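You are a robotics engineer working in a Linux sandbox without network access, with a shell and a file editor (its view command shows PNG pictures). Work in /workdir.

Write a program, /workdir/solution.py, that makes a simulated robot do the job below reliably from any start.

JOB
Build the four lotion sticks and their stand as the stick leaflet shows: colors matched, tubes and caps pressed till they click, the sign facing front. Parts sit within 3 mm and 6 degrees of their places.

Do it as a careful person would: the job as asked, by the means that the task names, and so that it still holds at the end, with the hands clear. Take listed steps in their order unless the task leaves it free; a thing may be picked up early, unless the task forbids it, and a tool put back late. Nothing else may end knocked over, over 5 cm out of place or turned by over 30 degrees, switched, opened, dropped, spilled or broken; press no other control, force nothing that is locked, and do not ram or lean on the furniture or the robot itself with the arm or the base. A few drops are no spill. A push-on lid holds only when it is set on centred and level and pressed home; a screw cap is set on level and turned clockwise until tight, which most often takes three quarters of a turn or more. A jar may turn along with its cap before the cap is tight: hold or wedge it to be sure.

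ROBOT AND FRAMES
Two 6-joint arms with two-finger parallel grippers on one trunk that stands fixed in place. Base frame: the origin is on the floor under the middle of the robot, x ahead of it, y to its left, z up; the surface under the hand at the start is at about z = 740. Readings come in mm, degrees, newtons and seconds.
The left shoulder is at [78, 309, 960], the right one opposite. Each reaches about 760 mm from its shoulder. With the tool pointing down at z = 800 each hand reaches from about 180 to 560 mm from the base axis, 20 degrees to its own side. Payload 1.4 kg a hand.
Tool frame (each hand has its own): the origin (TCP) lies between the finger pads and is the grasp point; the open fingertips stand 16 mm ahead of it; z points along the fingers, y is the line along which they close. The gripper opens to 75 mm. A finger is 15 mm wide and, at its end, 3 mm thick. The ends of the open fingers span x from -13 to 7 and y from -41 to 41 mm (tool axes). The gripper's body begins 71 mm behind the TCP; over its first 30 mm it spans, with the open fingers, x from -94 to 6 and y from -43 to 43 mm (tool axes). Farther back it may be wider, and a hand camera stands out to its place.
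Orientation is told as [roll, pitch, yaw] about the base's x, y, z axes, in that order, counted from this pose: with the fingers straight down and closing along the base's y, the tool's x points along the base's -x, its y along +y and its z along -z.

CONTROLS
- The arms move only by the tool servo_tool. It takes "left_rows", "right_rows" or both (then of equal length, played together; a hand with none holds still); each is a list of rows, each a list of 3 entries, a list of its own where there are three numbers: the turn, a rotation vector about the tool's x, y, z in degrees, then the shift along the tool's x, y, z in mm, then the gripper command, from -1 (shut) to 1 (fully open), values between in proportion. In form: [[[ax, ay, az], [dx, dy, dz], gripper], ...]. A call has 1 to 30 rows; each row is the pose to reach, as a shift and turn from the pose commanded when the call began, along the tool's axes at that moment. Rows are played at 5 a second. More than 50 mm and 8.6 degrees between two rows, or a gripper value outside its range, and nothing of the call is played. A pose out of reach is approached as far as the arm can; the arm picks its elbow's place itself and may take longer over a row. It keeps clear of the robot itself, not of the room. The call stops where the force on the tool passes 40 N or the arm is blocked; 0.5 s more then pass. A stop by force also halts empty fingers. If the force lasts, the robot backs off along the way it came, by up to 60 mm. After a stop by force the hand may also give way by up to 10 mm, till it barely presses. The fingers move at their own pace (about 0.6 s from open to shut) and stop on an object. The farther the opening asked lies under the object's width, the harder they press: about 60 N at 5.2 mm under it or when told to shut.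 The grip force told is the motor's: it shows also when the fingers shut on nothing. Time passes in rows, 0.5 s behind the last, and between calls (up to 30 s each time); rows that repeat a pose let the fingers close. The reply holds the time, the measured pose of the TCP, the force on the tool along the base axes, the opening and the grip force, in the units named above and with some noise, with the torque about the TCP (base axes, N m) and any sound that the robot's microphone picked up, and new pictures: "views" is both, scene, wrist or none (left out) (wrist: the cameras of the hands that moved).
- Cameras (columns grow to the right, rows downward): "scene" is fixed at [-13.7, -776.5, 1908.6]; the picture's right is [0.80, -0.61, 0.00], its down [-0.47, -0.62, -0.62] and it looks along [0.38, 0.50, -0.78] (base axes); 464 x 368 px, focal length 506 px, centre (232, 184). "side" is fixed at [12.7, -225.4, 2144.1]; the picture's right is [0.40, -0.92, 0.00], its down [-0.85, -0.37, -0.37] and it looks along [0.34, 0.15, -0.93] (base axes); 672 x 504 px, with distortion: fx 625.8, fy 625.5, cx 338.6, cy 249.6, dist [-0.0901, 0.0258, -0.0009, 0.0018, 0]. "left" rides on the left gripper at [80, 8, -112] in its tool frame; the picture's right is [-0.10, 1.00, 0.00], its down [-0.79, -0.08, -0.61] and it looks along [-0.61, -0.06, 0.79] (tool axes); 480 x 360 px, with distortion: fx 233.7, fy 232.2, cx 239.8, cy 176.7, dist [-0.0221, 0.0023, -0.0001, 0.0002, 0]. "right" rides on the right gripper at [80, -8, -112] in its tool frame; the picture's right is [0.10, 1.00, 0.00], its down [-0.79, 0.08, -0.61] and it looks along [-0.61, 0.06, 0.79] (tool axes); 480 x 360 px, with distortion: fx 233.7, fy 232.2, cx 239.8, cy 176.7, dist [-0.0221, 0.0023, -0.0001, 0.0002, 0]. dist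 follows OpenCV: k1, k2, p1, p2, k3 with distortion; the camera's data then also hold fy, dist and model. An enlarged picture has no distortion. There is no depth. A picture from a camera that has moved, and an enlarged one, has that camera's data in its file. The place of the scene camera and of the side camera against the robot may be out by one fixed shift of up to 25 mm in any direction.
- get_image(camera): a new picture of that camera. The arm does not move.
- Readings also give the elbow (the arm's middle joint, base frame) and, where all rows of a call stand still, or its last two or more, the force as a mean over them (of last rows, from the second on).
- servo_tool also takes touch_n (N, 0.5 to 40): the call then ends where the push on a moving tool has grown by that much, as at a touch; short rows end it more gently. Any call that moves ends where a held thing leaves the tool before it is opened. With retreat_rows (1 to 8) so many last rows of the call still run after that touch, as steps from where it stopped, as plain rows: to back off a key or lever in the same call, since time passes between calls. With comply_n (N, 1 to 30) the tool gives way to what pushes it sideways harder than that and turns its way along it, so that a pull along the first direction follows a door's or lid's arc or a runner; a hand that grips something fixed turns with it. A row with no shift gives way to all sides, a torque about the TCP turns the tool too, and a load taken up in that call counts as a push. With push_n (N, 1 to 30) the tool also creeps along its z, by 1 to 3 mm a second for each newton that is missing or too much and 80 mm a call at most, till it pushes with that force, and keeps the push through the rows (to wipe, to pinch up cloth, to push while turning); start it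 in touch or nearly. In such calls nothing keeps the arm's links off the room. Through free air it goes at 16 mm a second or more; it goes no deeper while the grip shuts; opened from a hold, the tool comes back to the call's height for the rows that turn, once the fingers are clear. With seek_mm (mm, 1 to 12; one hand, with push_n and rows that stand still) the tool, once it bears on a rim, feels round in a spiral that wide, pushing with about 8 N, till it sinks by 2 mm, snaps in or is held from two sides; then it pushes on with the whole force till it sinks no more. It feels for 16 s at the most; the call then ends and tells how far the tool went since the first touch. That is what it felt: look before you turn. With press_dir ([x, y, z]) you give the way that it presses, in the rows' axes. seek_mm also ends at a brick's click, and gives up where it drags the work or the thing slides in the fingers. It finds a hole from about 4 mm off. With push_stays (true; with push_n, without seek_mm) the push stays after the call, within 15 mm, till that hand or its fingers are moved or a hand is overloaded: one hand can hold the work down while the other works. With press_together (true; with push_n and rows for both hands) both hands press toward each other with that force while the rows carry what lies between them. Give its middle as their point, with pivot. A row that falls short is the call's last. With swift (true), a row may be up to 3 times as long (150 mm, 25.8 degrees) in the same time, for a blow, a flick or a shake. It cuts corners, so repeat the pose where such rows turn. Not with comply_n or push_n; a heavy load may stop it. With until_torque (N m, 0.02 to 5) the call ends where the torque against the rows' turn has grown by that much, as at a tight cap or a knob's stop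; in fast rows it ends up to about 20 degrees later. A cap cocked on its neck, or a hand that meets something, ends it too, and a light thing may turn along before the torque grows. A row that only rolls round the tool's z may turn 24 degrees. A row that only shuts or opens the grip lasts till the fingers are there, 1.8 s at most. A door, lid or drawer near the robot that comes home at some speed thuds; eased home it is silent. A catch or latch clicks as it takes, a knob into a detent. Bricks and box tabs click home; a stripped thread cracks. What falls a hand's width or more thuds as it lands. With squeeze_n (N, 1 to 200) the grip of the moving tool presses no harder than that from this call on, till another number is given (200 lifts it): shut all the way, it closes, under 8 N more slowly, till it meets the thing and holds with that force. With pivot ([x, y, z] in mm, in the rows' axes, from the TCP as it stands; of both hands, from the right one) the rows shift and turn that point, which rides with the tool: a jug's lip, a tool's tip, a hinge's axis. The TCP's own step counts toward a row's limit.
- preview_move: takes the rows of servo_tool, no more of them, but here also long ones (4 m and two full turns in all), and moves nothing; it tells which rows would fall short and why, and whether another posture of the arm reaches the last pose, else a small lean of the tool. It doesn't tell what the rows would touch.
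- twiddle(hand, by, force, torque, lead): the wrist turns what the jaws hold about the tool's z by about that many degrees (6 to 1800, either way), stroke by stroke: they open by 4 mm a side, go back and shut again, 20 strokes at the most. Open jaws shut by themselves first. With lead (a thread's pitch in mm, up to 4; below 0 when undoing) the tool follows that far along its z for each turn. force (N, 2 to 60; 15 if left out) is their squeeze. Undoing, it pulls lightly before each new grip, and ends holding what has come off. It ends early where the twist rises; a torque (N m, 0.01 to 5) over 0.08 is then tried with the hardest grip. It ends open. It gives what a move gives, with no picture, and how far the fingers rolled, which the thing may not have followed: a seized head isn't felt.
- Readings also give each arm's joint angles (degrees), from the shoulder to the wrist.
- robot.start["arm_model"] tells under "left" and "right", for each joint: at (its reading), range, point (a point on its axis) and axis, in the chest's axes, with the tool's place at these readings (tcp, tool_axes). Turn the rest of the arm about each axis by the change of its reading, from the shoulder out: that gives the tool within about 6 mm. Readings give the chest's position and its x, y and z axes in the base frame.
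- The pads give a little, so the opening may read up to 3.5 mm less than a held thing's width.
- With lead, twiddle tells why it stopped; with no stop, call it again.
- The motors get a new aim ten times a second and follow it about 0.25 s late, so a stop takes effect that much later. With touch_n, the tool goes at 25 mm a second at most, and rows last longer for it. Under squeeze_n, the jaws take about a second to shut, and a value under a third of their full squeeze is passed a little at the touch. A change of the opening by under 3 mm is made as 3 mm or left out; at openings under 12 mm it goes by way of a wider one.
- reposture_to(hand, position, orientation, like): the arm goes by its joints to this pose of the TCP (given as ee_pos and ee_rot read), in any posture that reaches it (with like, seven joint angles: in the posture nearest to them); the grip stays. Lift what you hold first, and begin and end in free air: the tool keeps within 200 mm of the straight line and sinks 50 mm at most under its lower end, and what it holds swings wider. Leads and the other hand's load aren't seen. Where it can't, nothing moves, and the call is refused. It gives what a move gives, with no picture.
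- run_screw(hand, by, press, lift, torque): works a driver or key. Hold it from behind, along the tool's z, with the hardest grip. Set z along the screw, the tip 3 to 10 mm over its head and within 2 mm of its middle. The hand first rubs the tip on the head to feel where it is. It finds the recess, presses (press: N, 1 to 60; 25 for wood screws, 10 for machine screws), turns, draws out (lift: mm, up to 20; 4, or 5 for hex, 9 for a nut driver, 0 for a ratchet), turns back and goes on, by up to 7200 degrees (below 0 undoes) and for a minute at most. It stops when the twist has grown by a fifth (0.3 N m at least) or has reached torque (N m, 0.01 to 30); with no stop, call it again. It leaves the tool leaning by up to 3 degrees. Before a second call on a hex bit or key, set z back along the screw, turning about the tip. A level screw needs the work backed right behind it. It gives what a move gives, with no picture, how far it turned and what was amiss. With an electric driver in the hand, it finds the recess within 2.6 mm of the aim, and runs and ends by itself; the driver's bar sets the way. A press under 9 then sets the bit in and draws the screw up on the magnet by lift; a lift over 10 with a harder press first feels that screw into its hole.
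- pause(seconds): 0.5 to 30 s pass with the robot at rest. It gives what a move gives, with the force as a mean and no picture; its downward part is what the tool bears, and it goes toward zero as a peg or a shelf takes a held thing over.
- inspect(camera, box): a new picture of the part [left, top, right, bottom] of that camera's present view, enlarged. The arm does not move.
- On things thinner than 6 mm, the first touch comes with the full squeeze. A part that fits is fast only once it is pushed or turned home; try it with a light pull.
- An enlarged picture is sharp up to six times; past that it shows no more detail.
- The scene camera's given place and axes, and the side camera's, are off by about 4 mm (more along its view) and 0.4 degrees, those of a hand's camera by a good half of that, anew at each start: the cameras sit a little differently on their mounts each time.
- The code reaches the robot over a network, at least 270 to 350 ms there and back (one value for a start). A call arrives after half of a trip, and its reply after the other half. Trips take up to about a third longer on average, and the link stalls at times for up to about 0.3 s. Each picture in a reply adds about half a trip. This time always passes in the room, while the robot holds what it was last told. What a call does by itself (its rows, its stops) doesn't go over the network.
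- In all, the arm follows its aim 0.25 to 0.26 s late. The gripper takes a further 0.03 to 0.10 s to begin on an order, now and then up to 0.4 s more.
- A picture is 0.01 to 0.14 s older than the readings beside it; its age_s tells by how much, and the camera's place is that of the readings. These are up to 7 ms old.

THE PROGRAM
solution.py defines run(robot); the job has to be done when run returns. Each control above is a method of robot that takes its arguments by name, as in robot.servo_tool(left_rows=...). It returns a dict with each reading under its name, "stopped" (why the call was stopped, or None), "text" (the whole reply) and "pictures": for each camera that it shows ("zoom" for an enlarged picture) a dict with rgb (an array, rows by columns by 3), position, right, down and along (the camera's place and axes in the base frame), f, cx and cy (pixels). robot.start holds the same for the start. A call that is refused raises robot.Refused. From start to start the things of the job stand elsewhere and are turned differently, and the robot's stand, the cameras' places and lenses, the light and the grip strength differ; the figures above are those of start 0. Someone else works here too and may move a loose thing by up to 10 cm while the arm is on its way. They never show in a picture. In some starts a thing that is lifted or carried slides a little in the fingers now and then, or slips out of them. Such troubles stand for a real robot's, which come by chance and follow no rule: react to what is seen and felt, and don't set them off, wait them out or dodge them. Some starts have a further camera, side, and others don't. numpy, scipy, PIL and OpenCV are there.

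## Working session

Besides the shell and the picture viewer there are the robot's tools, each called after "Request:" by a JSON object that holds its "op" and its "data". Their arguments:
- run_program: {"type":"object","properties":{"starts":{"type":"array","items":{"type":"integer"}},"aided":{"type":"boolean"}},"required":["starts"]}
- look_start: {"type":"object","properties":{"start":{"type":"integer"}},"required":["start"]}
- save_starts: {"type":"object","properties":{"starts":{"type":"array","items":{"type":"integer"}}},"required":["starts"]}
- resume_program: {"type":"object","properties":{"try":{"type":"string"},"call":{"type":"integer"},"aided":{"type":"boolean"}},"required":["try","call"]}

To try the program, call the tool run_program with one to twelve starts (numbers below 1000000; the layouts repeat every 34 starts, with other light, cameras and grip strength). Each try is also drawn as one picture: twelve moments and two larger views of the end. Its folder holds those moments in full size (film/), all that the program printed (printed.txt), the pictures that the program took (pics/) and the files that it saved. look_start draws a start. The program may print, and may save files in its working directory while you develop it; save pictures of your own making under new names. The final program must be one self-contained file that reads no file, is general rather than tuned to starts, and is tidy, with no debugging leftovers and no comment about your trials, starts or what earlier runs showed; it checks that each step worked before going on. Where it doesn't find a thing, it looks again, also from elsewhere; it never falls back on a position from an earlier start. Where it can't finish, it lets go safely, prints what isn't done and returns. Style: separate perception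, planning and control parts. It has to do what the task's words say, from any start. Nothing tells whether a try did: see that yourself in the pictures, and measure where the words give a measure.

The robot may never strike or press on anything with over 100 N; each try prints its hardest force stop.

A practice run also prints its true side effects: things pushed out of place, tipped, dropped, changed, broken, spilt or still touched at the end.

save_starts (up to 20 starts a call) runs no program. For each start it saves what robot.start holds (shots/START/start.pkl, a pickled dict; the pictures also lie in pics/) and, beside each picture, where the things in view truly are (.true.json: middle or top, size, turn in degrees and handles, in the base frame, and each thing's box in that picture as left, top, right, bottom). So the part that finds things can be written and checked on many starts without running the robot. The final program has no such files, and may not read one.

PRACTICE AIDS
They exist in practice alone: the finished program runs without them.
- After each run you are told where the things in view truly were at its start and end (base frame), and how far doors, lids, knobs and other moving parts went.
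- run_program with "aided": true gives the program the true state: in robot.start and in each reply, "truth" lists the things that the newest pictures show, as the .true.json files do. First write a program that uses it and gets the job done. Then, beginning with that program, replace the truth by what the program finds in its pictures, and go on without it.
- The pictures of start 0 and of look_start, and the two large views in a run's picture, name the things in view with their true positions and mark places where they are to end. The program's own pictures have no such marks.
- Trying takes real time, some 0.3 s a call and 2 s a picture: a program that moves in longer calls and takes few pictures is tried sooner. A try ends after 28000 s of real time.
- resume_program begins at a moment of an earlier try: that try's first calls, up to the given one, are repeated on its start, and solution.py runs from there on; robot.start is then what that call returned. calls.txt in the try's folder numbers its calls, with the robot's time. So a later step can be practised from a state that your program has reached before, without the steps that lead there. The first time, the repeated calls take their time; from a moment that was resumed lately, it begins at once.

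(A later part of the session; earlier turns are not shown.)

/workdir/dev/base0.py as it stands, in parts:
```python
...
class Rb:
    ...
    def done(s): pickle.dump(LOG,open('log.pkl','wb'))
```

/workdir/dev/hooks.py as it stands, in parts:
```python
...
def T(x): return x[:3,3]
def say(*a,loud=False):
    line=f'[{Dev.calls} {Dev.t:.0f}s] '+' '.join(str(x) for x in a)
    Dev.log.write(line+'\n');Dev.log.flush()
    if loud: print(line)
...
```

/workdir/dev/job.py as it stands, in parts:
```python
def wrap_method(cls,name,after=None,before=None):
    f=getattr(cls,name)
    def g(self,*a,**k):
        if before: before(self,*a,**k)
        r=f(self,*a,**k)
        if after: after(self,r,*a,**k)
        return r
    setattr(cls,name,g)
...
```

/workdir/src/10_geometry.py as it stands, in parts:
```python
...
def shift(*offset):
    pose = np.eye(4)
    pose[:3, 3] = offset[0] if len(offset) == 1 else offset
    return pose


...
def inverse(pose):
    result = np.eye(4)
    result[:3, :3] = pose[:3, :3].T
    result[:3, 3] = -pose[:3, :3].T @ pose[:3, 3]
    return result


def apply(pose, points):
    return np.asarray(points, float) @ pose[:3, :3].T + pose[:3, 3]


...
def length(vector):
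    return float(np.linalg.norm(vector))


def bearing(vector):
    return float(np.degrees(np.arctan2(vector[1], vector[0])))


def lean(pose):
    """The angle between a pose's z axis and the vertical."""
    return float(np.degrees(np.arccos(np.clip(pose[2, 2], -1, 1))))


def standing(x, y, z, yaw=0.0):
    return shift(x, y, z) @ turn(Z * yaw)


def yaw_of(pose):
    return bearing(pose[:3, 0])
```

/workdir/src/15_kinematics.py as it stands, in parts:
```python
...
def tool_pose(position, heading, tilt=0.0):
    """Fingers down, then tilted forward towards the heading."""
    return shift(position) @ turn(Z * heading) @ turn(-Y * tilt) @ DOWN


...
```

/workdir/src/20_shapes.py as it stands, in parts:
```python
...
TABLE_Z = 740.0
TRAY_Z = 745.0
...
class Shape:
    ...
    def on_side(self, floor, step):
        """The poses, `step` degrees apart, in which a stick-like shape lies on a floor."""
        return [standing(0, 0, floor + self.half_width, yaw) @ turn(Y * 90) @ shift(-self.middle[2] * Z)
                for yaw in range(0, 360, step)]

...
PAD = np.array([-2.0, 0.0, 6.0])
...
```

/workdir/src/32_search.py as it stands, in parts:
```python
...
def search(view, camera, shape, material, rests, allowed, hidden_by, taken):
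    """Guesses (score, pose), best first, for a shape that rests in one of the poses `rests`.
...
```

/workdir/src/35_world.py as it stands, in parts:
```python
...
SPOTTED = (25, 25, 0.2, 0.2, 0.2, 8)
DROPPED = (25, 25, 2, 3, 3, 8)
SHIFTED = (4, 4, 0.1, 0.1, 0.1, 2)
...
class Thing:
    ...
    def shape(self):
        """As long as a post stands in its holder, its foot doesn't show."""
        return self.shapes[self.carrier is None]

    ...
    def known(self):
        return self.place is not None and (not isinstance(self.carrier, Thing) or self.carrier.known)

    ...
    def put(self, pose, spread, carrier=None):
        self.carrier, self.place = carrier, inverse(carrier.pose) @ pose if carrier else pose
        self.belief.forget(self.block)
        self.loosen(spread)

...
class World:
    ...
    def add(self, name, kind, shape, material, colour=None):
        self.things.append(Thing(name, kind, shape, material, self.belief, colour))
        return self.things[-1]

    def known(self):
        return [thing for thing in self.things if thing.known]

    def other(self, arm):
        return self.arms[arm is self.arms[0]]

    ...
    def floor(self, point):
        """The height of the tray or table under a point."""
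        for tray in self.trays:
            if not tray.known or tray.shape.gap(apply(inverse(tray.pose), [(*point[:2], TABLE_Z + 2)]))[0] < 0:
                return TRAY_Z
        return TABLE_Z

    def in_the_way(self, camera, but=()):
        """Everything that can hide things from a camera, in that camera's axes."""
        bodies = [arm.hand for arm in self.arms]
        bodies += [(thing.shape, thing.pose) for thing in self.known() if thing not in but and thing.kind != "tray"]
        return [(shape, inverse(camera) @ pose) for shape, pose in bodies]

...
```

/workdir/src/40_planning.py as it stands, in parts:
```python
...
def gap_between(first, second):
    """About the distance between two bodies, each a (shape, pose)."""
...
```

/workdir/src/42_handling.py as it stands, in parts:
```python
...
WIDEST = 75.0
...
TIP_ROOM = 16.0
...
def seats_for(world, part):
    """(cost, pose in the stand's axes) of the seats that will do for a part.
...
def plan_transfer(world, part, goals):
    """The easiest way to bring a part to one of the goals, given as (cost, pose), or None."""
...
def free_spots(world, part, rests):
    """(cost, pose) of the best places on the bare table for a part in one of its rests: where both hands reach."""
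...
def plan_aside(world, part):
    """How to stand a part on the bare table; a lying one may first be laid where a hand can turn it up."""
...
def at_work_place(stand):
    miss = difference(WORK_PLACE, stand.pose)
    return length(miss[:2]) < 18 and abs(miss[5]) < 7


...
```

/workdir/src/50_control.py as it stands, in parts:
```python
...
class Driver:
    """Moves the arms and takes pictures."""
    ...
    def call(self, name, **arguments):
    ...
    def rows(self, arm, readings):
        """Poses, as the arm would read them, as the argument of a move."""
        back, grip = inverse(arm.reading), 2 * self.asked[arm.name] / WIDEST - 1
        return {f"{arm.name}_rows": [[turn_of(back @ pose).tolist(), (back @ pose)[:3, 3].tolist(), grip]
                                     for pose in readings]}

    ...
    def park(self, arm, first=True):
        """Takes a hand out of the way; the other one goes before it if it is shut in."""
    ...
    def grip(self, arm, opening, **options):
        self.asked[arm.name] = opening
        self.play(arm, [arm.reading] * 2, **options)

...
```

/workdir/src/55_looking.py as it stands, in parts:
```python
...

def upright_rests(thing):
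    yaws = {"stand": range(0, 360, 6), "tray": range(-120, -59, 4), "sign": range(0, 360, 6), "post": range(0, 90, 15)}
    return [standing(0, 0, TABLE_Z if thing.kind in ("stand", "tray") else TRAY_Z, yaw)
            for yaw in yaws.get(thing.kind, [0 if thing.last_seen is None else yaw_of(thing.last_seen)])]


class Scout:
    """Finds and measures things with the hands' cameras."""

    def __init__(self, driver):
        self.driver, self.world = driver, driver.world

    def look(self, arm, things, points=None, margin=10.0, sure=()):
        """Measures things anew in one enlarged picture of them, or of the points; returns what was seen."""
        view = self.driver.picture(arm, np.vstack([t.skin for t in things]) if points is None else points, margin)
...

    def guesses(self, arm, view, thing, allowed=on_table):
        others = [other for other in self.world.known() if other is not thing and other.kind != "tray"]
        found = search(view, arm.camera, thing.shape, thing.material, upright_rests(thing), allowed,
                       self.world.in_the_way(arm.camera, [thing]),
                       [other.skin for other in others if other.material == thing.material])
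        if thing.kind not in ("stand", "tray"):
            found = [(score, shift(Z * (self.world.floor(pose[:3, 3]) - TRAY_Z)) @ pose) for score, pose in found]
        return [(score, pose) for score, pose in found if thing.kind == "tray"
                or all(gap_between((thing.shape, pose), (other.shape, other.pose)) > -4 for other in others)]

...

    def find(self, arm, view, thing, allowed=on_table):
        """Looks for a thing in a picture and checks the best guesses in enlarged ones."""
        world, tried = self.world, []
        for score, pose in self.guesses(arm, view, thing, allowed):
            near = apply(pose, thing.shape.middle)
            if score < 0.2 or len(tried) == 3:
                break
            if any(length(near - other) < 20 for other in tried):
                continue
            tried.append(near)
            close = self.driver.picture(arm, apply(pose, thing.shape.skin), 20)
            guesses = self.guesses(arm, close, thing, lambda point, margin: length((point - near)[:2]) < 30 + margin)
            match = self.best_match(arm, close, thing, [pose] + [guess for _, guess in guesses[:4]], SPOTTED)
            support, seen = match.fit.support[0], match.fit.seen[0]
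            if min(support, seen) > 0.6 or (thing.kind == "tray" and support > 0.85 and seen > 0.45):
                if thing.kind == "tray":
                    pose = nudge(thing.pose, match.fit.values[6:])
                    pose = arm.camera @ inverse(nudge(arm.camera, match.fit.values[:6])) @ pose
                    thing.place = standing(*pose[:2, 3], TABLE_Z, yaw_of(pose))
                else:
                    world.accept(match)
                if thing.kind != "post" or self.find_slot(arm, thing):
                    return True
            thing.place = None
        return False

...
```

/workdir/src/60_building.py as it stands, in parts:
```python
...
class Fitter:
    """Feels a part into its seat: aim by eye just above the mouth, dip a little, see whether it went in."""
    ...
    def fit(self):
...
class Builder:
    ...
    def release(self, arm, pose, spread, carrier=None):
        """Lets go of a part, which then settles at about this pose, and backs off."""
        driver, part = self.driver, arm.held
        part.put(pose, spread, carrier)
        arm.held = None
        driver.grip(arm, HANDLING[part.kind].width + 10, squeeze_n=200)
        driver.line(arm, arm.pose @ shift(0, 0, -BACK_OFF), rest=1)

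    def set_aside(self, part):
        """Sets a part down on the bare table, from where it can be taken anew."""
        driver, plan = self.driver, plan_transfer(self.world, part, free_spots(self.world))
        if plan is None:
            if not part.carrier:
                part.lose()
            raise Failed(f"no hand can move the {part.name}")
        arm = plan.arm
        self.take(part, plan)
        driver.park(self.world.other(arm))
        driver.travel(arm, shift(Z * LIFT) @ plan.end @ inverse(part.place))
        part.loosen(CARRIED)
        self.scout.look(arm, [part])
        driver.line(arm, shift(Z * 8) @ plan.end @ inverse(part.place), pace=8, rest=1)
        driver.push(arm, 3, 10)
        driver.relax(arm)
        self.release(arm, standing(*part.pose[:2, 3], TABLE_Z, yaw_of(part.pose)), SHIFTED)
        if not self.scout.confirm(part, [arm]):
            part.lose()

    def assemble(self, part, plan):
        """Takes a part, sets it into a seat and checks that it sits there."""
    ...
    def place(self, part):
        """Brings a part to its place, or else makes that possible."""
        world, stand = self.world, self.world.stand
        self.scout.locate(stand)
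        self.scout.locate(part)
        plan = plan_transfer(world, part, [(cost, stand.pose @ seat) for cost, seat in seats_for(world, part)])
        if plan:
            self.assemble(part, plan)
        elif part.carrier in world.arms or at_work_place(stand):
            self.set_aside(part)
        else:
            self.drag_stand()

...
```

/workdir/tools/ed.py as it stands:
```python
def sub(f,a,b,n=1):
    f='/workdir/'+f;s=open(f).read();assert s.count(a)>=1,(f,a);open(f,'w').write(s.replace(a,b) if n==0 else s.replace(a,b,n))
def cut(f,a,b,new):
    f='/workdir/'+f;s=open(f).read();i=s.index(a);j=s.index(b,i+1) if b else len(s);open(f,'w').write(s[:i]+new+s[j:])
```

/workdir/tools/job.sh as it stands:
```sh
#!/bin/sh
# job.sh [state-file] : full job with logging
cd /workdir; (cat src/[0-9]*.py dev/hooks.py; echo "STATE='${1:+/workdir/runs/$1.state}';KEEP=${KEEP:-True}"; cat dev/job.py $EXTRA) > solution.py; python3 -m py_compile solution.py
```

```bash
cd /workdir && md5sum solution.py bak/solution_tidy1.py && diff <(cat bak/src_064/[0-9]*.py) <(cat src/[0-9]*.py)
```

```text
ba7e30c0f50681cfd50cfe9dd0eed959  solution.py
ba7e30c0f50681cfd50cfe9dd0eed959  bak/solution_tidy1.py
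362a363,371
>     @property
>     def half_width(self):
>         return abs(self.skin[:, :2]).max()
> 
>     def on_side(self, floor, step):
>         """The poses, `step` degrees apart, in which a stick-like shape lies on a floor."""
>         return [standing(0, 0, floor + self.half_width, yaw) @ turn(Y * 90) @ shift(-self.middle[2] * Z)
>                 for yaw in range(0, 360, step)]
> 
743a753
> DROPPED = (25, 25, 2, 3, 3, 8)
813a824,827
>     def lying(self):
>         return not self.carrier and lean(self.place) > 45
> 
>     @property
1245a1260
> TIP_ROOM = 16.0
1248,1249c1263,1265
< # must come in, meets the seat's mouth and is let go; and whether it clicks home.
< Handling = namedtuple("Handling", "height width squeeze clear mouth short snaps")
---
> # must come in, meets the seat's mouth and is let go; whether it clicks home; and from what lean it
> # settles on its foot.
> Handling = namedtuple("Handling", "height width squeeze clear mouth short snaps lean")
1251,1256c1267,1272
<     "dial": Handling(42, 5.4, 20, WELL_DEPTH, WELL_DEPTH, 0, False),
<     "tube": Handling(30, 30.4, 40, 39, 7, 0, True),
<     "refill": Handling(49, 23, 25, 45, 45, 12, False),
<     "cap": Handling(20, 32, 40, 23, 10, 0, True),
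<     "post": Handling(122, 16, 40, SOCKET_DEPTH, SOCKET_DEPTH, 0, False),
<     "sign": Handling(52, 4, 40, 75, 50, 0, False),
---
>     "dial": Handling(42, 5.4, 20, WELL_DEPTH, WELL_DEPTH, 0, False, 15),
>     "tube": Handling(30, 30.4, 40, 39, 7, 0, True, 12),
>     "refill": Handling(49, 23, 25, 45, 45, 12, False, 5),
>     "cap": Handling(20, 32, 40, 23, 10, 0, True, 20),
>     "post": Handling(122, 16, 40, SOCKET_DEPTH, SOCKET_DEPTH, 0, False, 0),
>     "sign": Handling(52, 4, 40, 75, 50, 0, False, 0),
1326,1333d1341
< def free_spots(world):
<     """(cost, pose) of places on the bare table for a part, best where both hands reach."""
<     taken = cKDTree(np.vstack([thing.skin[:, :2] for thing in world.known() if thing.carrier not in world.arms]))
<     spots = [np.array([x, y]) for x in range(230, 600, 60) for y in range(-435, 436, 60)]
<     return [(0.1 * length(spot - (470, -15)), pose) for spot in spots if taken.query(spot)[0] > 50
<             for _, pose in turned(standing(*spot, TABLE_Z), 30)]
< 
< 
1335c1343,1351
<     """The ways to hold a part, as poses of the tool in its axes."""
---
>     """The ways to hold a part, as poses of the tool in its axes.
> 
>     A lying part is taken with the fingers slanted towards its foot, so that the wrist can turn it up.
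>     """
>     grip = Z * HANDLING[part.kind].height
>     if part.lying:
>         grip = apply(part.pose, grip) + Z * max(0, TIP_ROOM - part.shape.half_width)
>         return np.array([inverse(part.pose) @ tool_pose(grip, bearing(-way * part.pose[:3, 2]), way * slant) @ shift(-PAD)
>                          for way in (-1, 1) for slant in (-30, -15, 0, 15, 30, 35, 40, 45)])
1338c1354
<     return np.array([turn(Z * heading) @ tool_pose(Z * HANDLING[part.kind].height, 0, tilt) @ shift(-PAD)
---
>     return np.array([turn(Z * heading) @ tool_pose(grip, 0, tilt) @ shift(-PAD)
1388a1405
>             tools = ends @ hold
1390c1407
<                         for (cost, end), last in zip(goals, awkwardness(arm, ends @ hold))]
---
>                         for (cost, end), last, tool in zip(goals, awkwardness(arm, tools), tools) if tool[2, 2] < -0.5]
1401a1419,1442
>             return plan
>     return None
> 
> 
> def free_spots(world, part, rests):
>     """(cost, pose) of the best places on the bare table for a part in one of its rests: where both hands reach."""
>     taken = cKDTree(np.vstack([thing.skin[:, :2] for thing in world.known() if thing.carrier not in world.arms]))
>     goals = [(0.1 * length((x - 470, y + 15)), shift(x, y, 0) @ rest)
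>              for x in range(230, 600, 60) for y in range(-435, 436, 60) for rest in rests]
>     return [(cost, pose) for cost, pose in sorted(goals, key=lambda goal: goal[0])
>             if taken.query(apply(pose, part.shape.skin)[:, :2], distance_upper_bound=35)[0].min() > 35][:200]
> 
> 
> def plan_aside(world, part):
>     """How to stand a part on the bare table; a lying one may first be laid where a hand can turn it up."""
>     leaning = nudge(np.eye(4), np.r_[0, 0, 0, Y * HANDLING[part.kind].lean * part.lying], X * part.shape.half_width)
>     upright = free_spots(world, part, [standing(0, 0, TABLE_Z, yaw) @ leaning for yaw in range(0, 360, 30)])
>     plan = plan_transfer(world, part, upright)
>     if plan or not part.lying:
>         return plan
>     laid = copy.copy(part)
>     for cost, laid.place in free_spots(world, part, part.shape.on_side(TABLE_Z, 45)):
>         plan = plan_transfer(world, part, [(cost, laid.place)])
>         if plan and plan_transfer(world, laid, upright):
```

```bash
cd /workdir && python - <<'E'
import sys;sys.path.insert(0,'tools')
from ed import *
f='src/35_world.py'
sub(f,'return not self.carrier and lean(self.place) > 45','return lean(self.pose) > 45')
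f='src/42_handling.py'
sub(f,'''    laid = copy.copy(part)
    for cost, laid.place in free_spots(world, part, part.shape.on_side(TABLE_Z, 45)):
        plan = plan_transfer(world, part, [(cost, laid.place)])
        if plan and''','''    laid = copy.copy(part)
    for cost, pose in free_spots(world, part, part.shape.on_side(TABLE_Z, 45)):
        laid.carrier, laid.place = None, pose
        plan = plan_transfer(world, part, [(cost, pose)])
        if plan and''')
sub(f,'''        grip = apply(part.pose, grip) + Z * max(0, TIP_ROOM - part.shape.half_width)
        return np.array([inverse(part.pose) @ tool_pose(grip, bearing(-way * part.pose[:3, 2]), way * slant) @ shift(-PAD)
''','''        grip, axis = apply(part.pose, grip) + Z * max(0, TIP_ROOM - part.shape.half_width), part.pose[:3, 2]
        return np.array([inverse(part.pose) @ tool_pose(grip, bearing(-way * axis), way * slant) @ shift(-PAD)
''')
f='src/55_looking.py'
cut(f,'def upright_rests(','class Scout','''def ways_to_rest(thing):
    """The poses in which a thing may stand, and those in which a stick's part may lie once it has got lost."""
    yaws = {"stand": range(0, 360, 6), "tray": range(-120, -59, 4), "sign": range(0, 360, 6), "post": range(0, 90, 15)}
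    yield [standing(0, 0, TABLE_Z if thing.kind in ("stand", "tray") else TRAY_Z, yaw)
           for yaw in yaws.get(thing.kind, [0 if thing.last_seen is None else yaw_of(thing.last_seen)])]
    if thing.colour and thing.last_seen is not None:
        yield thing.shape.on_side(TRAY_Z, 12)


''')
cut(f,'    def guesses(','    def find(self','''    def guesses(self, arm, view, thing, allowed, most):
        """Guesses (score, pose) at a thing's place, best first; `most` for each way in which it may rest."""
        world, guesses = self.world, []
        others = [other for other in world.known() if other is not thing and other.kind != "tray"]
        for rests in ways_to_rest(thing):
            found = search(view, arm.camera, thing.shape, thing.material, rests, allowed,
                           world.in_the_way(arm.camera, [thing]),
                           [other.skin for other in others if other.material == thing.material])
            if thing.kind not in ("stand", "tray"):
                found = [(score, shift(Z * (world.floor(apply(pose, thing.shape.middle)) - TRAY_Z)) @ pose)
                         for score, pose in found]
            guesses += [(score, pose) for score, pose in found if thing.kind == "tray" or all(
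                gap_between((thing.shape, pose), (other.shape, other.pose)) > -4 for other in others)][:most]
        return sorted(guesses, key=lambda guess: -guess[0])

    def best_match(self, arm, view, thing, poses):
        """Puts a thing at the pose that fits a picture best, and returns that match."""
        def match_at(pose):
            thing.put(pose, DROPPED if lean(pose) > 45 else SPOTTED)
            return self.world.match(arm, view, [thing])

        scores = [fit.support[0] * np.sqrt(fit.seen[0]) for fit in (match_at(pose).fit for pose in poses)]
        return match_at(poses[np.argmax(scores)])

''')
sub(f,'for score, pose in self.guesses(arm, view, thing, allowed):','for score, pose in self.guesses(arm, view, thing, allowed, 12):')
sub(f,'''            guesses = self.guesses(arm, close, thing, lambda point, margin: length((point - near)[:2]) < 30 + margin)
            match = self.best_match(arm, close, thing, [pose] + [guess for _, guess in guesses[:4]], SPOTTED)
''','''            guesses = self.guesses(arm, close, thing, lambda point, margin: length((point - near)[:2]) < 30 + margin, 4)
            match = self.best_match(arm, close, thing, [pose] + [guess for _, guess in guesses])
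''')
f='src/60_building.py'
sub(f,'driver, plan = self.driver, plan_transfer(self.world, part, free_spots(self.world))','driver, plan = self.driver, plan_aside(self.world, part)')
sub(f,'''        self.release(arm, standing(*part.pose[:2, 3], TABLE_Z, yaw_of(part.pose)), SHIFTED)
''','''        upright = standing(*part.pose[:2, 3], TABLE_Z, yaw_of(part.pose))
        self.release(arm, plan.end if part.lying else upright, SHIFTED)
''')
sub(f,'''        plan = plan_transfer(world, part, [(cost, stand.pose @ seat) for cost, seat in seats_for(world, part)])
        if plan:
            self.assemble(part, plan)
        elif part.carrier in world.arms or at_work_place(stand):
''','''        goals = [(cost, stand.pose @ seat) for cost, seat in seats_for(world, part)]
        plan = None if part.lying else plan_transfer(world, part, goals)
        if plan:
            self.assemble(part, plan)
        elif part.lying or part.carrier in world.arms or at_work_place(stand):
''')
E
cat > dev/drop.py <<'E'


# test harness: lets named parts go in mid-carry, once each
import zlib
class Drop: armed=None;done=set();names=NAMES
_carry=Fitter.carry
def carry(s):
    if s.part.name in Drop.names and s.part.name not in Drop.done:
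        Drop.done.add(s.part.name);s.driver.park(s.world.other(s.arm));Drop.armed=s.arm
    return _carry(s)
Fitter.carry=carry
_play=Driver.play
def play(s,arm,readings,**o):
    if Drop.armed is arm and len(readings)>6:
        Drop.armed=None;rows=s.rows(arm,readings);R=rows[arm.name+'_rows']
        u=np.random.default_rng(int(abs(arm.pose[:3,3]).sum()*1000)).uniform(0.05,0.85);k=int(u*(len(R)-2))
        for r in R[k:k+2]: r[2]=2*(arm.opening+14)/WIDEST-1
        say('DROP',arm.held.name,f'{u:.2f}',T(readings[k+1]),loud=True)
        s.call('servo_tool',**rows,**o);s.grip(arm,0)
    return _play(s,arm,readings,**o)
Driver.play=play
wrap_method(Builder,'set_aside',lambda s,r,part: say('aside',part.name,part.known and (T(part.pose),round(lean(part.pose))),loud=True),lambda s,part: say('aside from',part.name,T(part.pose),round(lean(part.pose)),round(bearing(part.pose[:3,2])),loud=True))
E
mkdrop(){ (echo "NAMES=$1"; cat dev/drop.py) > /tmp/extra.py; }
cat > tools/drop.sh <<'E'
#!/bin/sh
# drop.sh 'python list of names' [state]
cd /workdir; (echo "NAMES=$1"; cat dev/drop.py) > /tmp/extra.py; EXTRA=/tmp/extra.py KEEP=False tools/job.sh $2
E
chmod +x tools/drop.sh; tools/drop.sh "['green dial','blue tube','purple refill','blue refill','green cap']" && echo ok
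```

```text
ok
```

Request:
{"op": "run_program", "data": {"starts": [151,152,153,154]}}

```text
start 151: the program ran to its end; ended at 1377 s after 774 calls; force stops 0; side effects: stick green dial on the floor; picture: runs/069_start151/film.png
truly, at the start (base frame, mm): counter stand middle [476.0, -33.0, 755.0], turned -163.0 degrees; purple twist dial middle [425.0, 205.0, 772.0], turned -92.0 degrees; purple balm refill middle [512.0, -532.0, 774.0], turned -84.0 degrees; green twist dial middle [429.0, 337.0, 772.0], turned -92.0 degrees; green balm refill middle [497.0, -401.0, 774.0], turned -84.0 degrees; orange twist dial middle [423.0, 139.0, 772.0], turned -92.0 degrees; orange balm refill middle [505.0, -467.0, 774.0], turned -84.0 degrees; blue twist dial middle [427.0, 271.0, 772.0], turned -92.0 degrees; blue balm refill middle [490.0, -336.0, 774.0], turned -84.0 degrees; slotted post middle [598.0, 283.0, 820.0], turned -92.0 degrees; slotted post middle [595.0, 183.0, 820.0], turned -92.0 degrees; wooden sign middle [595.0, -423.0, 775.0], turned -84.0 degrees; purple tube middle [502.0, 269.0, 771.0], turned -92.0 degrees; purple cap middle [415.0, -344.0, 760.0], turned -84.0 degrees; green tube middle [498.0, 137.0, 771.0], turned -92.0 degrees; green cap middle [430.0, -475.0, 760.0], turned -84.0 degrees
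truly, at the end (base frame, mm): counter stand middle [298.0, -26.0, 755.0], turned -90.0 degrees; purple twist dial middle [286.0, 62.0, 790.0], turned -121.0 degrees; purple balm refill middle [512.0, -532.0, 774.0], turned -84.0 degrees; green twist dial middle [-136.0, 426.0, 15.0], turned -60.0 degrees; green balm refill middle [497.0, -401.0, 774.0], turned -84.0 degrees; orange twist dial middle [286.0, -55.0, 790.0], turned -123.0 degrees; orange balm refill middle [505.0, -467.0, 774.0], turned -84.0 degrees; blue twist dial middle [285.0, -112.0, 790.0], turned -153.0 degrees; blue balm refill middle [490.0, -336.0, 774.0], turned -84.0 degrees; slotted post middle [598.0, 283.0, 820.0], turned -92.0 degrees; slotted post middle [595.0, 183.0, 820.0], turned -92.0 degrees; wooden sign middle [595.0, -423.0, 775.0], turned -84.0 degrees; purple tube middle [502.0, 269.0, 771.0], turned -92.0 degrees; purple cap middle [415.0, -344.0, 760.0], turned -84.0 degrees; green tube middle [498.0, 137.0, 771.0], turned -92.0 degrees; green cap middle [430.0, -475.0, 760.0], turned -84.0 degrees
[137 183s] DROP green dial 0.59 [365.5  87.9 874.7]
the green dial isn't in the fingers
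the green dial is nowhere to be seen
the green dial is nowhere to be seen
the green dial is nowhere to be seen
the green dial is nowhere to be seen
the green dial is nowhere to be seen
the green dial is nowhere to be seen
the green dial is nowhere to be seen
the green dial is nowhere to be seen
the green dial is nowhere to be seen
Not done: green dial, purple tube, green tube, orange tube, blue tube, purple refill, green refill, orange refill, blue refill, purple cap, green cap, orange cap, blue cap, first post, second post, sign
773 calls 1376s cpu 239

start 152: the program ran to its end; ended at 570 s after 314 calls; force stops 0; side effects: none; picture: runs/069_start152/film.png
truly, at the start (base frame, mm): counter stand middle [504.0, -47.0, 755.0], turned -112.0 degrees; purple twist dial middle [459.0, 260.0, 772.0], turned -92.0 degrees; purple balm refill middle [568.0, -490.0, 774.0], turned -80.0 degrees; green twist dial middle [465.0, 392.0, 772.0], turned -92.0 degrees; green balm refill middle [546.0, -360.0, 774.0], turned -80.0 degrees; orange twist dial middle [457.0, 194.0, 772.0], turned -92.0 degrees; orange balm refill middle [557.0, -425.0, 774.0], turned -80.0 degrees; blue twist dial middle [462.0, 326.0, 772.0], turned -92.0 degrees; blue balm refill middle [535.0, -295.0, 774.0], turned -80.0 degrees; slotted post middle [633.0, 336.0, 820.0], turned -92.0 degrees; slotted post middle [629.0, 236.0, 820.0], turned -92.0 degrees; wooden sign middle [645.0, -377.0, 775.0], turned -80.0 degrees; purple tube middle [537.0, 323.0, 771.0], turned -92.0 degrees; purple cap middle [461.0, -307.0, 760.0], turned -80.0 degrees; green tube middle [532.0, 191.0, 771.0], turned -92.0 degrees; green cap middle [483.0, -437.0, 760.0], turned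 -80.0 degrees
truly, at the end (base frame, mm): counter stand middle [292.0, -18.0, 755.0], turned -92.0 degrees; purple twist dial middle [282.0, 69.0, 790.0], turned -139.0 degrees; purple balm refill middle [568.0, -490.0, 774.0], turned -80.0 degrees; green twist dial middle [437.0, 167.0, 775.0], turned -1.0 degrees; green balm refill middle [546.0, -360.0, 774.0], turned -80.0 degrees; orange twist dial middle [278.0, -47.0, 790.0], turned -138.0 degrees; orange balm refill middle [557.0, -425.0, 774.0], turned -80.0 degrees; blue twist dial middle [277.0, -105.0, 790.0], turned -154.0 degrees; blue balm refill middle [535.0, -295.0, 774.0], turned -80.0 degrees; slotted post middle [633.0, 336.0, 820.0], turned -92.0 degrees; slotted post middle [629.0, 236.0, 820.0], turned -92.0 degrees; wooden sign middle [645.0, -377.0, 775.0], turned -80.0 degrees; purple tube middle [537.0, 323.0, 771.0], turned -92.0 degrees; purple cap middle [461.0, -307.0, 760.0], turned -80.0 degrees; green tube middle [532.0, 191.0, 771.0], turned -92.0 degrees; green cap middle [483.0, -437.0, 760.0], turned -80.0 degrees
[122 168s] DROP green dial 0.53 [400.1 118.9 883.9]
the green dial isn't in the fingers
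[126 178s] aside from green dial [426.2 154.9 759.8] 92 28
no hand can move the green dial
[135 216s] aside from green dial [427.6 171.2 760.9] 88 -59
the green dial isn't where it was
[153 249s] aside from green dial [430.  157.6 758.7] 93 13
no hand can move the green dial
[163 290s] aside from green dial [426.8 149.1 762.4] 94 58
no hand can move the green dial
[231 419s] aside from green dial [425.3 168.2 760.8] 89 -45
the green dial isn't where it was
[249 450s] aside from green dial [426.3 157.8 759.6] 93 13
the green dial isn't where it was
[262 474s] aside from green dial [427.  172.4 761.1] 87 -62
the green dial isn't where it was
[294 534s] aside from green dial [425.9 157.3 759.3] 90 15
the green dial isn't where it was
[307 556s] aside from green dial [427.  172.2 761.2] 87 -62
the green dial isn't where it was
Not done: green dial, purple tube, green tube, orange tube, blue tube, purple refill, green refill, orange refill, blue refill, purple cap, green cap, orange cap, blue cap, first post, second post, sign
313 calls 570s cpu 173

start 153: the program ran to its end; ended at 1635 s after 1064 calls; force stops 0; side effects: none; picture: runs/069_start153/film.png
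truly, at the start (base frame, mm): counter stand middle [521.0, -159.0, 755.0], turned -134.0 degrees; purple twist dial middle [437.0, 134.0, 772.0], turned -98.0 degrees; purple balm refill middle [521.0, -553.0, 774.0], turned -89.0 degrees; green twist dial middle [456.0, 264.0, 772.0], turned -98.0 degrees; green balm refill middle [519.0, -421.0, 774.0], turned -89.0 degrees; orange twist dial middle [428.0, 68.0, 772.0], turned -98.0 degrees; orange balm refill middle [520.0, -487.0, 774.0], turned -89.0 degrees; blue twist dial middle [447.0, 199.0, 772.0], turned -98.0 degrees; blue balm refill middle [517.0, -355.0, 774.0], turned -89.0 degrees; slotted post middle [617.0, 192.0, 820.0], turned -98.0 degrees; slotted post middle [603.0, 93.0, 820.0], turned -98.0 degrees; wooden sign middle [614.0, -452.0, 775.0], turned -89.0 degrees; purple tube middle [521.0, 188.0, 771.0], turned -98.0 degrees; purple cap middle [442.0, -356.0, 760.0], turned -89.0 degrees; green tube middle [502.0, 58.0, 771.0], turned -98.0 degrees; green cap middle [445.0, -488.0, 760.0], turned -89.0 degrees
truly, at the end (base frame, mm): counter stand middle [280.0, -21.0, 755.0], turned -91.0 degrees; purple balm refill middle [271.0, 67.0, 817.0], turned 6.0 degrees; green twist dial middle [269.0, 9.0, 790.0], turned -164.0 degrees; green balm refill middle [270.0, 9.0, 817.0], turned -20.0 degrees; orange twist dial middle [269.0, -49.0, 790.0], turned -128.0 degrees; orange balm refill middle [269.0, -49.0, 817.0], turned -30.0 degrees; blue twist dial middle [268.0, -107.0, 790.0], turned -141.0 degrees; blue balm refill middle [268.0, -107.0, 817.0], turned -143.0 degrees; slotted post middle [317.0, 79.0, 826.0], turned -91.0 degrees; slotted post middle [314.0, -121.0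, 826.0], turned 90.0 degrees; wooden sign middle [315.0, -21.0, 881.0], turned -91.0 degrees; purple tube middle [270.0, 67.0, 807.0], turned -92.0 degrees; purple cap middle [270.0, 67.0, 838.0], turned -15.0 degrees; green tube middle [269.0, 9.0, 807.0], turned -89.0 degrees; green cap middle [269.0, 9.0, 838.0], turned 1.0 degrees; orange tube middle [269.0, -49.0, 807.0], turned -90.0 degrees
[119 157s] DROP green dial 0.20 [435.6 196.5 880.2]
the green dial isn't in the fingers
the green dial isn't where it was
[334 485s] DROP blue tube 0.36 [418.8  -6.8 840.8]
the blue tube isn't in the fingers
[383 567s] DROP purple refill 0.45 [ 541.7 -206.1  898. ]
the purple refill isn't in the fingers
[392 587s] aside from purple refill [ 543.9 -224.8  749.8] 89 -171
[419 630s] aside purple refill (array([410. , -70.2, 740. ]), 0)
[536 807s] DROP blue refill 0.72 [ 355.1 -137.9  897.9]
the blue refill isn't in the fingers
[541 817s] aside from blue refill [ 415.1 -170.5  749.8] 91 -27
[564 856s] aside blue refill (array([ 471.3, -104.6,  751.4]), 90)
[564 856s] aside from blue refill [ 471.3 -104.6  751.4] 90 90
[587 896s] aside blue refill (array([406.5, -78.7, 740. ]), 0)
[678 1033s] DROP green cap 0.10 [ 457.2 -441.2  852.8]
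the green cap isn't in the fingers
All parts are in place.
1059 calls 1635s cpu 231

start 154: the program ran to its end; ended at 1872 s after 1158 calls; force stops 0; side effects: none; picture: runs/069_start154/film.png
truly, at the start (base frame, mm): counter stand middle [513.0, -12.0, 755.0], turned 98.0 degrees; purple twist dial middle [462.0, 332.0, 772.0], turned -100.0 degrees; purple balm refill middle [490.0, -419.0, 774.0], turned -90.0 degrees; green twist dial middle [485.0, 462.0, 772.0], turned -100.0 degrees; green balm refill middle [490.0, -287.0, 774.0], turned -90.0 degrees; orange twist dial middle [450.0, 267.0, 772.0], turned -100.0 degrees; orange balm refill middle [490.0, -353.0, 774.0], turned -90.0 degrees; blue twist dial middle [473.0, 397.0, 772.0], turned -100.0 degrees; blue balm refill middle [490.0, -221.0, 774.0], turned -90.0 degrees; slotted post middle [644.0, 383.0, 820.0], turned -100.0 degrees; slotted post middle [626.0, 285.0, 820.0], turned -100.0 degrees; wooden sign middle [585.0, -320.0, 775.0], turned -90.0 degrees; purple tube middle [547.0, 384.0, 771.0], turned -100.0 degrees; purple cap middle [415.0, -221.0, 760.0], turned -90.0 degrees; green tube middle [523.0, 254.0, 771.0], turned -100.0 degrees; green cap middle [415.0, -353.0, 760.0], turned -90.0 degrees
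truly, at the end (base frame, mm): counter stand middle [289.0, -13.0, 755.0], turned -90.0 degrees; purple twist dial middle [278.0, 74.0, 790.0], turned -146.0 degrees; purple balm refill middle [278.0, 74.0, 817.0], turned -67.0 degrees; green twist dial middle [260.0, -14.0, 786.0], turned 48.0 degrees; green balm refill middle [242.0, -38.0, 785.0], turned -37.0 degrees; orange twist dial middle [278.0, -41.0, 790.0], turned -164.0 degrees; orange balm refill middle [277.0, -42.0, 817.0], turned -46.0 degrees; blue twist dial middle [278.0, -100.0, 790.0], turned -174.0 degrees; blue balm refill middle [278.0, -100.0, 817.0], turned -74.0 degrees; slotted post middle [644.0, 383.0, 820.0], turned -100.0 degrees; slotted post middle [626.0, 285.0, 820.0], turned -100.0 degrees; wooden sign middle [585.0, -320.0, 775.0], turned -90.0 degrees; purple tube middle [278.0, 74.0, 807.0], turned -91.0 degrees; purple cap middle [278.0, 74.0, 838.0], turned -45.0 degrees; green tube middle [250.0, -27.0, 786.0], turned -36.0 degrees; green cap middle [80.0, -214.0, 61.0], turned -154.0 degrees
the stand didn't follow the hand
the stand didn't follow the hand
the stand didn't follow the hand
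[206 333s] DROP green dial 0.67 [397.1 116.3 881.3]
the green dial isn't in the fingers
the blue dial isn't where it was
[422 671s] DROP blue tube 0.17 [511.1 197.8 829. ]
the blue tube isn't in the fingers
[481 773s] DROP purple refill 0.47 [ 477.8 -154.6  892.8]
the purple refill isn't in the fingers
[603 963s] DROP blue refill 0.40 [ 411.9 -145.6  897.1]
the blue refill isn't in the fingers
[607 971s] aside from blue refill [ 466.4 -191.6  755.3] 91 -90
[628 1014s] aside blue refill (array([469.4, -43.6, 751.4]), 90)
[628 1014s] aside from blue refill [469.4 -43.6 751.4] 90 90
[652 1057s] aside blue refill (array([410.5,  40.2, 740. ]), 0)
[749 1202s] DROP green cap 0.40 [ 410.2 -180.   866.6]
the green cap isn't in the fingers
the green cap doesn't go in
[1037 1682s] aside from green cap [264.7  -2.5 864.1] 22 58
no hand can move the green cap
[1039 1686s] aside from green cap [263.9  -2.4 933.3] 22 59
no hand can move the green cap
[1041 1689s] aside from green cap [264.4  -2.3 975.1] 22 59
no hand can move the green cap
[1043 1692s] aside from green cap [264.8  -2.5 976.8] 22 59
no hand can move the green cap
[1044 1692s] aside from green cap [264.8  -2.5 976.8] 22 59
no hand can move the green cap
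[1045 1692s] aside from green cap [264.8  -2.5 976.8] 22 59
no hand can move the green cap
[1046 1692s] aside from green cap [264.8  -2.5 976.8] 22 59
no hand can move the green cap
[1047 1692s] aside from green cap [264.8  -2.5 976.8] 22 59
no hand can move the green cap
[1145 1853s] aside from green cap [ 284.6 -111.8  876.6] 47 90
no hand can move the green cap
[1147 1859s] aside from green cap [ 285.4 -111.6  946.8] 47 90
no hand can move the green cap
[1148 1862s] aside from green cap [ 285.1 -112.1  976.2] 47 90
no hand can move the green cap
[1149 1863s] aside from green cap [ 285.6 -111.8  977.7] 47 90
no hand can move the green cap
[1149 1863s] aside from green cap [ 285.6 -111.8  977.7] 47 90
no hand can move the green cap
Not done: green cap, first post, second post, sign
1153 calls 1872s cpu 406
```

```bash
cd /workdir && ls && wc -l src/*.py && md5sum solution.py bak/solution_tidy1.py && diff <(cat bak/src_064/[0-9]*.py) <(cat src/[0-9]*.py) | head -400
```

```text
__pycache__
bak
dev
pics
runs
shots
solution.py
src
start0
tools
   106 src/10_geometry.py
    80 src/15_kinematics.py
   287 src/20_shapes.py
   176 src/30_vision.py
    95 src/32_search.py
   339 src/35_world.py
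   167 src/40_planning.py
   277 src/42_handling.py
   161 src/50_control.py
   187 src/55_looking.py
   377 src/60_building.py
  2252 total
a94238b035899a37a314535958bcc086  solution.py
ba7e30c0f50681cfd50cfe9dd0eed959  bak/solution_tidy1.py
362a363,371
>     @property
>     def half_width(self):
>         return abs(self.skin[:, :2]).max()
> 
>     def on_side(self, floor, step):
>         """The poses, `step` degrees apart, in which a stick-like shape lies on a floor."""
>         return [standing(0, 0, floor + self.half_width, yaw) @ turn(Y * 90) @ shift(-self.middle[2] * Z)
>                 for yaw in range(0, 360, step)]
> 
743a753
> DROPPED = (25, 25, 2, 3, 3, 8)
813a824,827
>     def lying(self):
>         return lean(self.pose) > 45
> 
>     @property
1245a1260
> TIP_ROOM = 16.0
1248,1249c1263,1265
< # must come in, meets the seat's mouth and is let go; and whether it clicks home.
< Handling = namedtuple("Handling", "height width squeeze clear mouth short snaps")
---
> # must come in, meets the seat's mouth and is let go; whether it clicks home; and from what lean it
> # settles on its foot.
> Handling = namedtuple("Handling", "height width squeeze clear mouth short snaps lean")
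1251,1256c1267,1272
<     "dial": Handling(42, 5.4, 20, WELL_DEPTH, WELL_DEPTH, 0, False),
<     "tube": Handling(30, 30.4, 40, 39, 7, 0, True),
<     "refill": Handling(49, 23, 25, 45, 45, 12, False),
<     "cap": Handling(20, 32, 40, 23, 10, 0, True),
<     "post": Handling(122, 16, 40, SOCKET_DEPTH, SOCKET_DEPTH, 0, False),
<     "sign": Handling(52, 4, 40, 75, 50, 0, False),
---
>     "dial": Handling(42, 5.4, 20, WELL_DEPTH, WELL_DEPTH, 0, False, 15),
>     "tube": Handling(30, 30.4, 40, 39, 7, 0, True, 12),
>     "refill": Handling(49, 23, 25, 45, 45, 12, False, 5),
>     "cap": Handling(20, 32, 40, 23, 10, 0, True, 20),
>     "post": Handling(122, 16, 40, SOCKET_DEPTH, SOCKET_DEPTH, 0, False, 0),
>     "sign": Handling(52, 4, 40, 75, 50, 0, False, 0),
1326,1333d1341
< def free_spots(world):
<     """(cost, pose) of places on the bare table for a part, best where both hands reach."""
<     taken = cKDTree(np.vstack([thing.skin[:, :2] for thing in world.known() if thing.carrier not in world.arms]))
<     spots = [np.array([x, y]) for x in range(230, 600, 60) for y in range(-435, 436, 60)]
<     return [(0.1 * length(spot - (470, -15)), pose) for spot in spots if taken.query(spot)[0] > 50
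<             for _, pose in turned(standing(*spot, TABLE_Z), 30)]
< 
< 
1335c1343,1351
<     """The ways to hold a part, as poses of the tool in its axes."""
---
>     """The ways to hold a part, as poses of the tool in its axes.
> 
>     A lying part is taken with the fingers slanted towards its foot, so that the wrist can turn it up.
>     """
>     grip = Z * HANDLING[part.kind].height
>     if part.lying:
>         grip, axis = apply(part.pose, grip) + Z * max(0, TIP_ROOM - part.shape.half_width), part.pose[:3, 2]
>         return np.array([inverse(part.pose) @ tool_pose(grip, bearing(-way * axis), way * slant) @ shift(-PAD)
>                          for way in (-1, 1) for slant in (-30, -15, 0, 15, 30, 35, 40, 45)])
1338c1354
<     return np.array([turn(Z * heading) @ tool_pose(Z * HANDLING[part.kind].height, 0, tilt) @ shift(-PAD)
---
>     return np.array([turn(Z * heading) @ tool_pose(grip, 0, tilt) @ shift(-PAD)
1388a1405
>             tools = ends @ hold
1390c1407
<                         for (cost, end), last in zip(goals, awkwardness(arm, ends @ hold))]
---
>                         for (cost, end), last, tool in zip(goals, awkwardness(arm, tools), tools) if tool[2, 2] < -0.5]
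1405a1423,1447
> def free_spots(world, part, rests):
>     """(cost, pose) of the best places on the bare table for a part in one of its rests: where both hands reach."""
>     taken = cKDTree(np.vstack([thing.skin[:, :2] for thing in world.known() if thing.carrier not in world.arms]))
>     goals = [(0.1 * length((x - 470, y + 15)), shift(x, y, 0) @ rest)
>              for x in range(230, 600, 60) for y in range(-435, 436, 60) for rest in rests]
>     return [(cost, pose) for cost, pose in sorted(goals, key=lambda goal: goal[0])
>             if taken.query(apply(pose, part.shape.skin)[:, :2], distance_upper_bound=35)[0].min() > 35][:200]
> 
> 
> def plan_aside(world, part):
>     """How to stand a part on the bare table; a lying one may first be laid where a hand can turn it up."""
>     leaning = nudge(np.eye(4), np.r_[0, 0, 0, Y * HANDLING[part.kind].lean * part.lying], X * part.shape.half_width)
>     upright = free_spots(world, part, [standing(0, 0, TABLE_Z, yaw) @ leaning for yaw in range(0, 360, 30)])
>     plan = plan_transfer(world, part, upright)
>     if plan or not part.lying:
>         return plan
>     laid = copy.copy(part)
>     for cost, pose in free_spots(world, part, part.shape.on_side(TABLE_Z, 45)):
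>         laid.carrier, laid.place = None, pose
>         plan = plan_transfer(world, part, [(cost, pose)])
>         if plan and plan_transfer(world, laid, upright):
>             return plan
>     return None
> 
> 
1667c1709,1710
< def upright_rests(thing):
---
> def ways_to_rest(thing):
>     """The poses in which a thing may stand, and those in which a stick's part may lie once it has got lost."""
1669,1670c1712,1715
<     return [standing(0, 0, TABLE_Z if thing.kind in ("stand", "tray") else TRAY_Z, yaw)
<             for yaw in yaws.get(thing.kind, [0 if thing.last_seen is None else yaw_of(thing.last_seen)])]
---
>     yield [standing(0, 0, TABLE_Z if thing.kind in ("stand", "tray") else TRAY_Z, yaw)
>            for yaw in yaws.get(thing.kind, [0 if thing.last_seen is None else yaw_of(thing.last_seen)])]
>     if thing.colour and thing.last_seen is not None:
>         yield thing.shape.on_side(TRAY_Z, 12)
1716,1724c1761,1774
<     def guesses(self, arm, view, thing, allowed=on_table):
<         others = [other for other in self.world.known() if other is not thing and other.kind != "tray"]
<         found = search(view, arm.camera, thing.shape, thing.material, upright_rests(thing), allowed,
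<                        self.world.in_the_way(arm.camera, [thing]),
<                        [other.skin for other in others if other.material == thing.material])
<         if thing.kind not in ("stand", "tray"):
<             found = [(score, shift(Z * (self.world.floor(pose[:3, 3]) - TRAY_Z)) @ pose) for score, pose in found]
<         return [(score, pose) for score, pose in found if thing.kind == "tray"
<                 or all(gap_between((thing.shape, pose), (other.shape, other.pose)) > -4 for other in others)]
---
>     def guesses(self, arm, view, thing, allowed, most):
>         """Guesses (score, pose) at a thing's place, best first; `most` for each way in which it may rest."""
>         world, guesses = self.world, []
>         others = [other for other in world.known() if other is not thing and other.kind != "tray"]
>         for rests in ways_to_rest(thing):
>             found = search(view, arm.camera, thing.shape, thing.material, rests, allowed,
>                            world.in_the_way(arm.camera, [thing]),
>                            [other.skin for other in others if other.material == thing.material])
>             if thing.kind not in ("stand", "tray"):
>                 found = [(score, shift(Z * (world.floor(apply(pose, thing.shape.middle)) - TRAY_Z)) @ pose)
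>                          for score, pose in found]
>             guesses += [(score, pose) for score, pose in found if thing.kind == "tray" or all(
>                 gap_between((thing.shape, pose), (other.shape, other.pose)) > -4 for other in others)][:most]
>         return sorted(guesses, key=lambda guess: -guess[0])
1726c1776
<     def best_match(self, arm, view, thing, poses, spread):
---
>     def best_match(self, arm, view, thing, poses):
1728,1733c1778,1783
<         matches = []
<         for pose in poses:
<             thing.put(pose, spread)
<             matches.append((pose, self.world.match(arm, view, [thing])))
<         thing.place, match = max(matches, key=lambda pair: pair[1].fit.support[0] * np.sqrt(pair[1].fit.seen[0]))
<         return match
---
>         def match_at(pose):
>             thing.put(pose, DROPPED if lean(pose) > 45 else SPOTTED)
>             return self.world.match(arm, view, [thing])
> 
>         scores = [fit.support[0] * np.sqrt(fit.seen[0]) for fit in (match_at(pose).fit for pose in poses)]
>         return match_at(poses[np.argmax(scores)])
1738c1788
<         for score, pose in self.guesses(arm, view, thing, allowed):
---
>         for score, pose in self.guesses(arm, view, thing, allowed, 12):
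1746,1747c1796,1797
<             guesses = self.guesses(arm, close, thing, lambda point, margin: length((point - near)[:2]) < 30 + margin)
<             match = self.best_match(arm, close, thing, [pose] + [guess for _, guess in guesses[:4]], SPOTTED)
---
>             guesses = self.guesses(arm, close, thing, lambda point, margin: length((point - near)[:2]) < 30 + margin, 4)
>             match = self.best_match(arm, close, thing, [pose] + [guess for _, guess in guesses])
2086c2136
<         driver, plan = self.driver, plan_transfer(self.world, part, free_spots(self.world))
---
>         driver, plan = self.driver, plan_aside(self.world, part)
2100c2150,2151
<         self.release(arm, standing(*part.pose[:2, 3], TABLE_Z, yaw_of(part.pose)), SHIFTED)
---
>         upright = standing(*part.pose[:2, 3], TABLE_Z, yaw_of(part.pose))
>         self.release(arm, plan.end if part.lying else upright, SHIFTED)
2128c2179,2180
<         plan = plan_transfer(world, part, [(cost, stand.pose @ seat) for cost, seat in seats_for(world, part)])
---
>         goals = [(cost, stand.pose @ seat) for cost, seat in seats_for(world, part)]
>         plan = None if part.lying else plan_transfer(world, part, goals)
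2131c2183
<         elif part.carrier in world.arms or at_work_place(stand):
---
>         elif part.lying or part.carrier in world.arms or at_work_place(stand):
```

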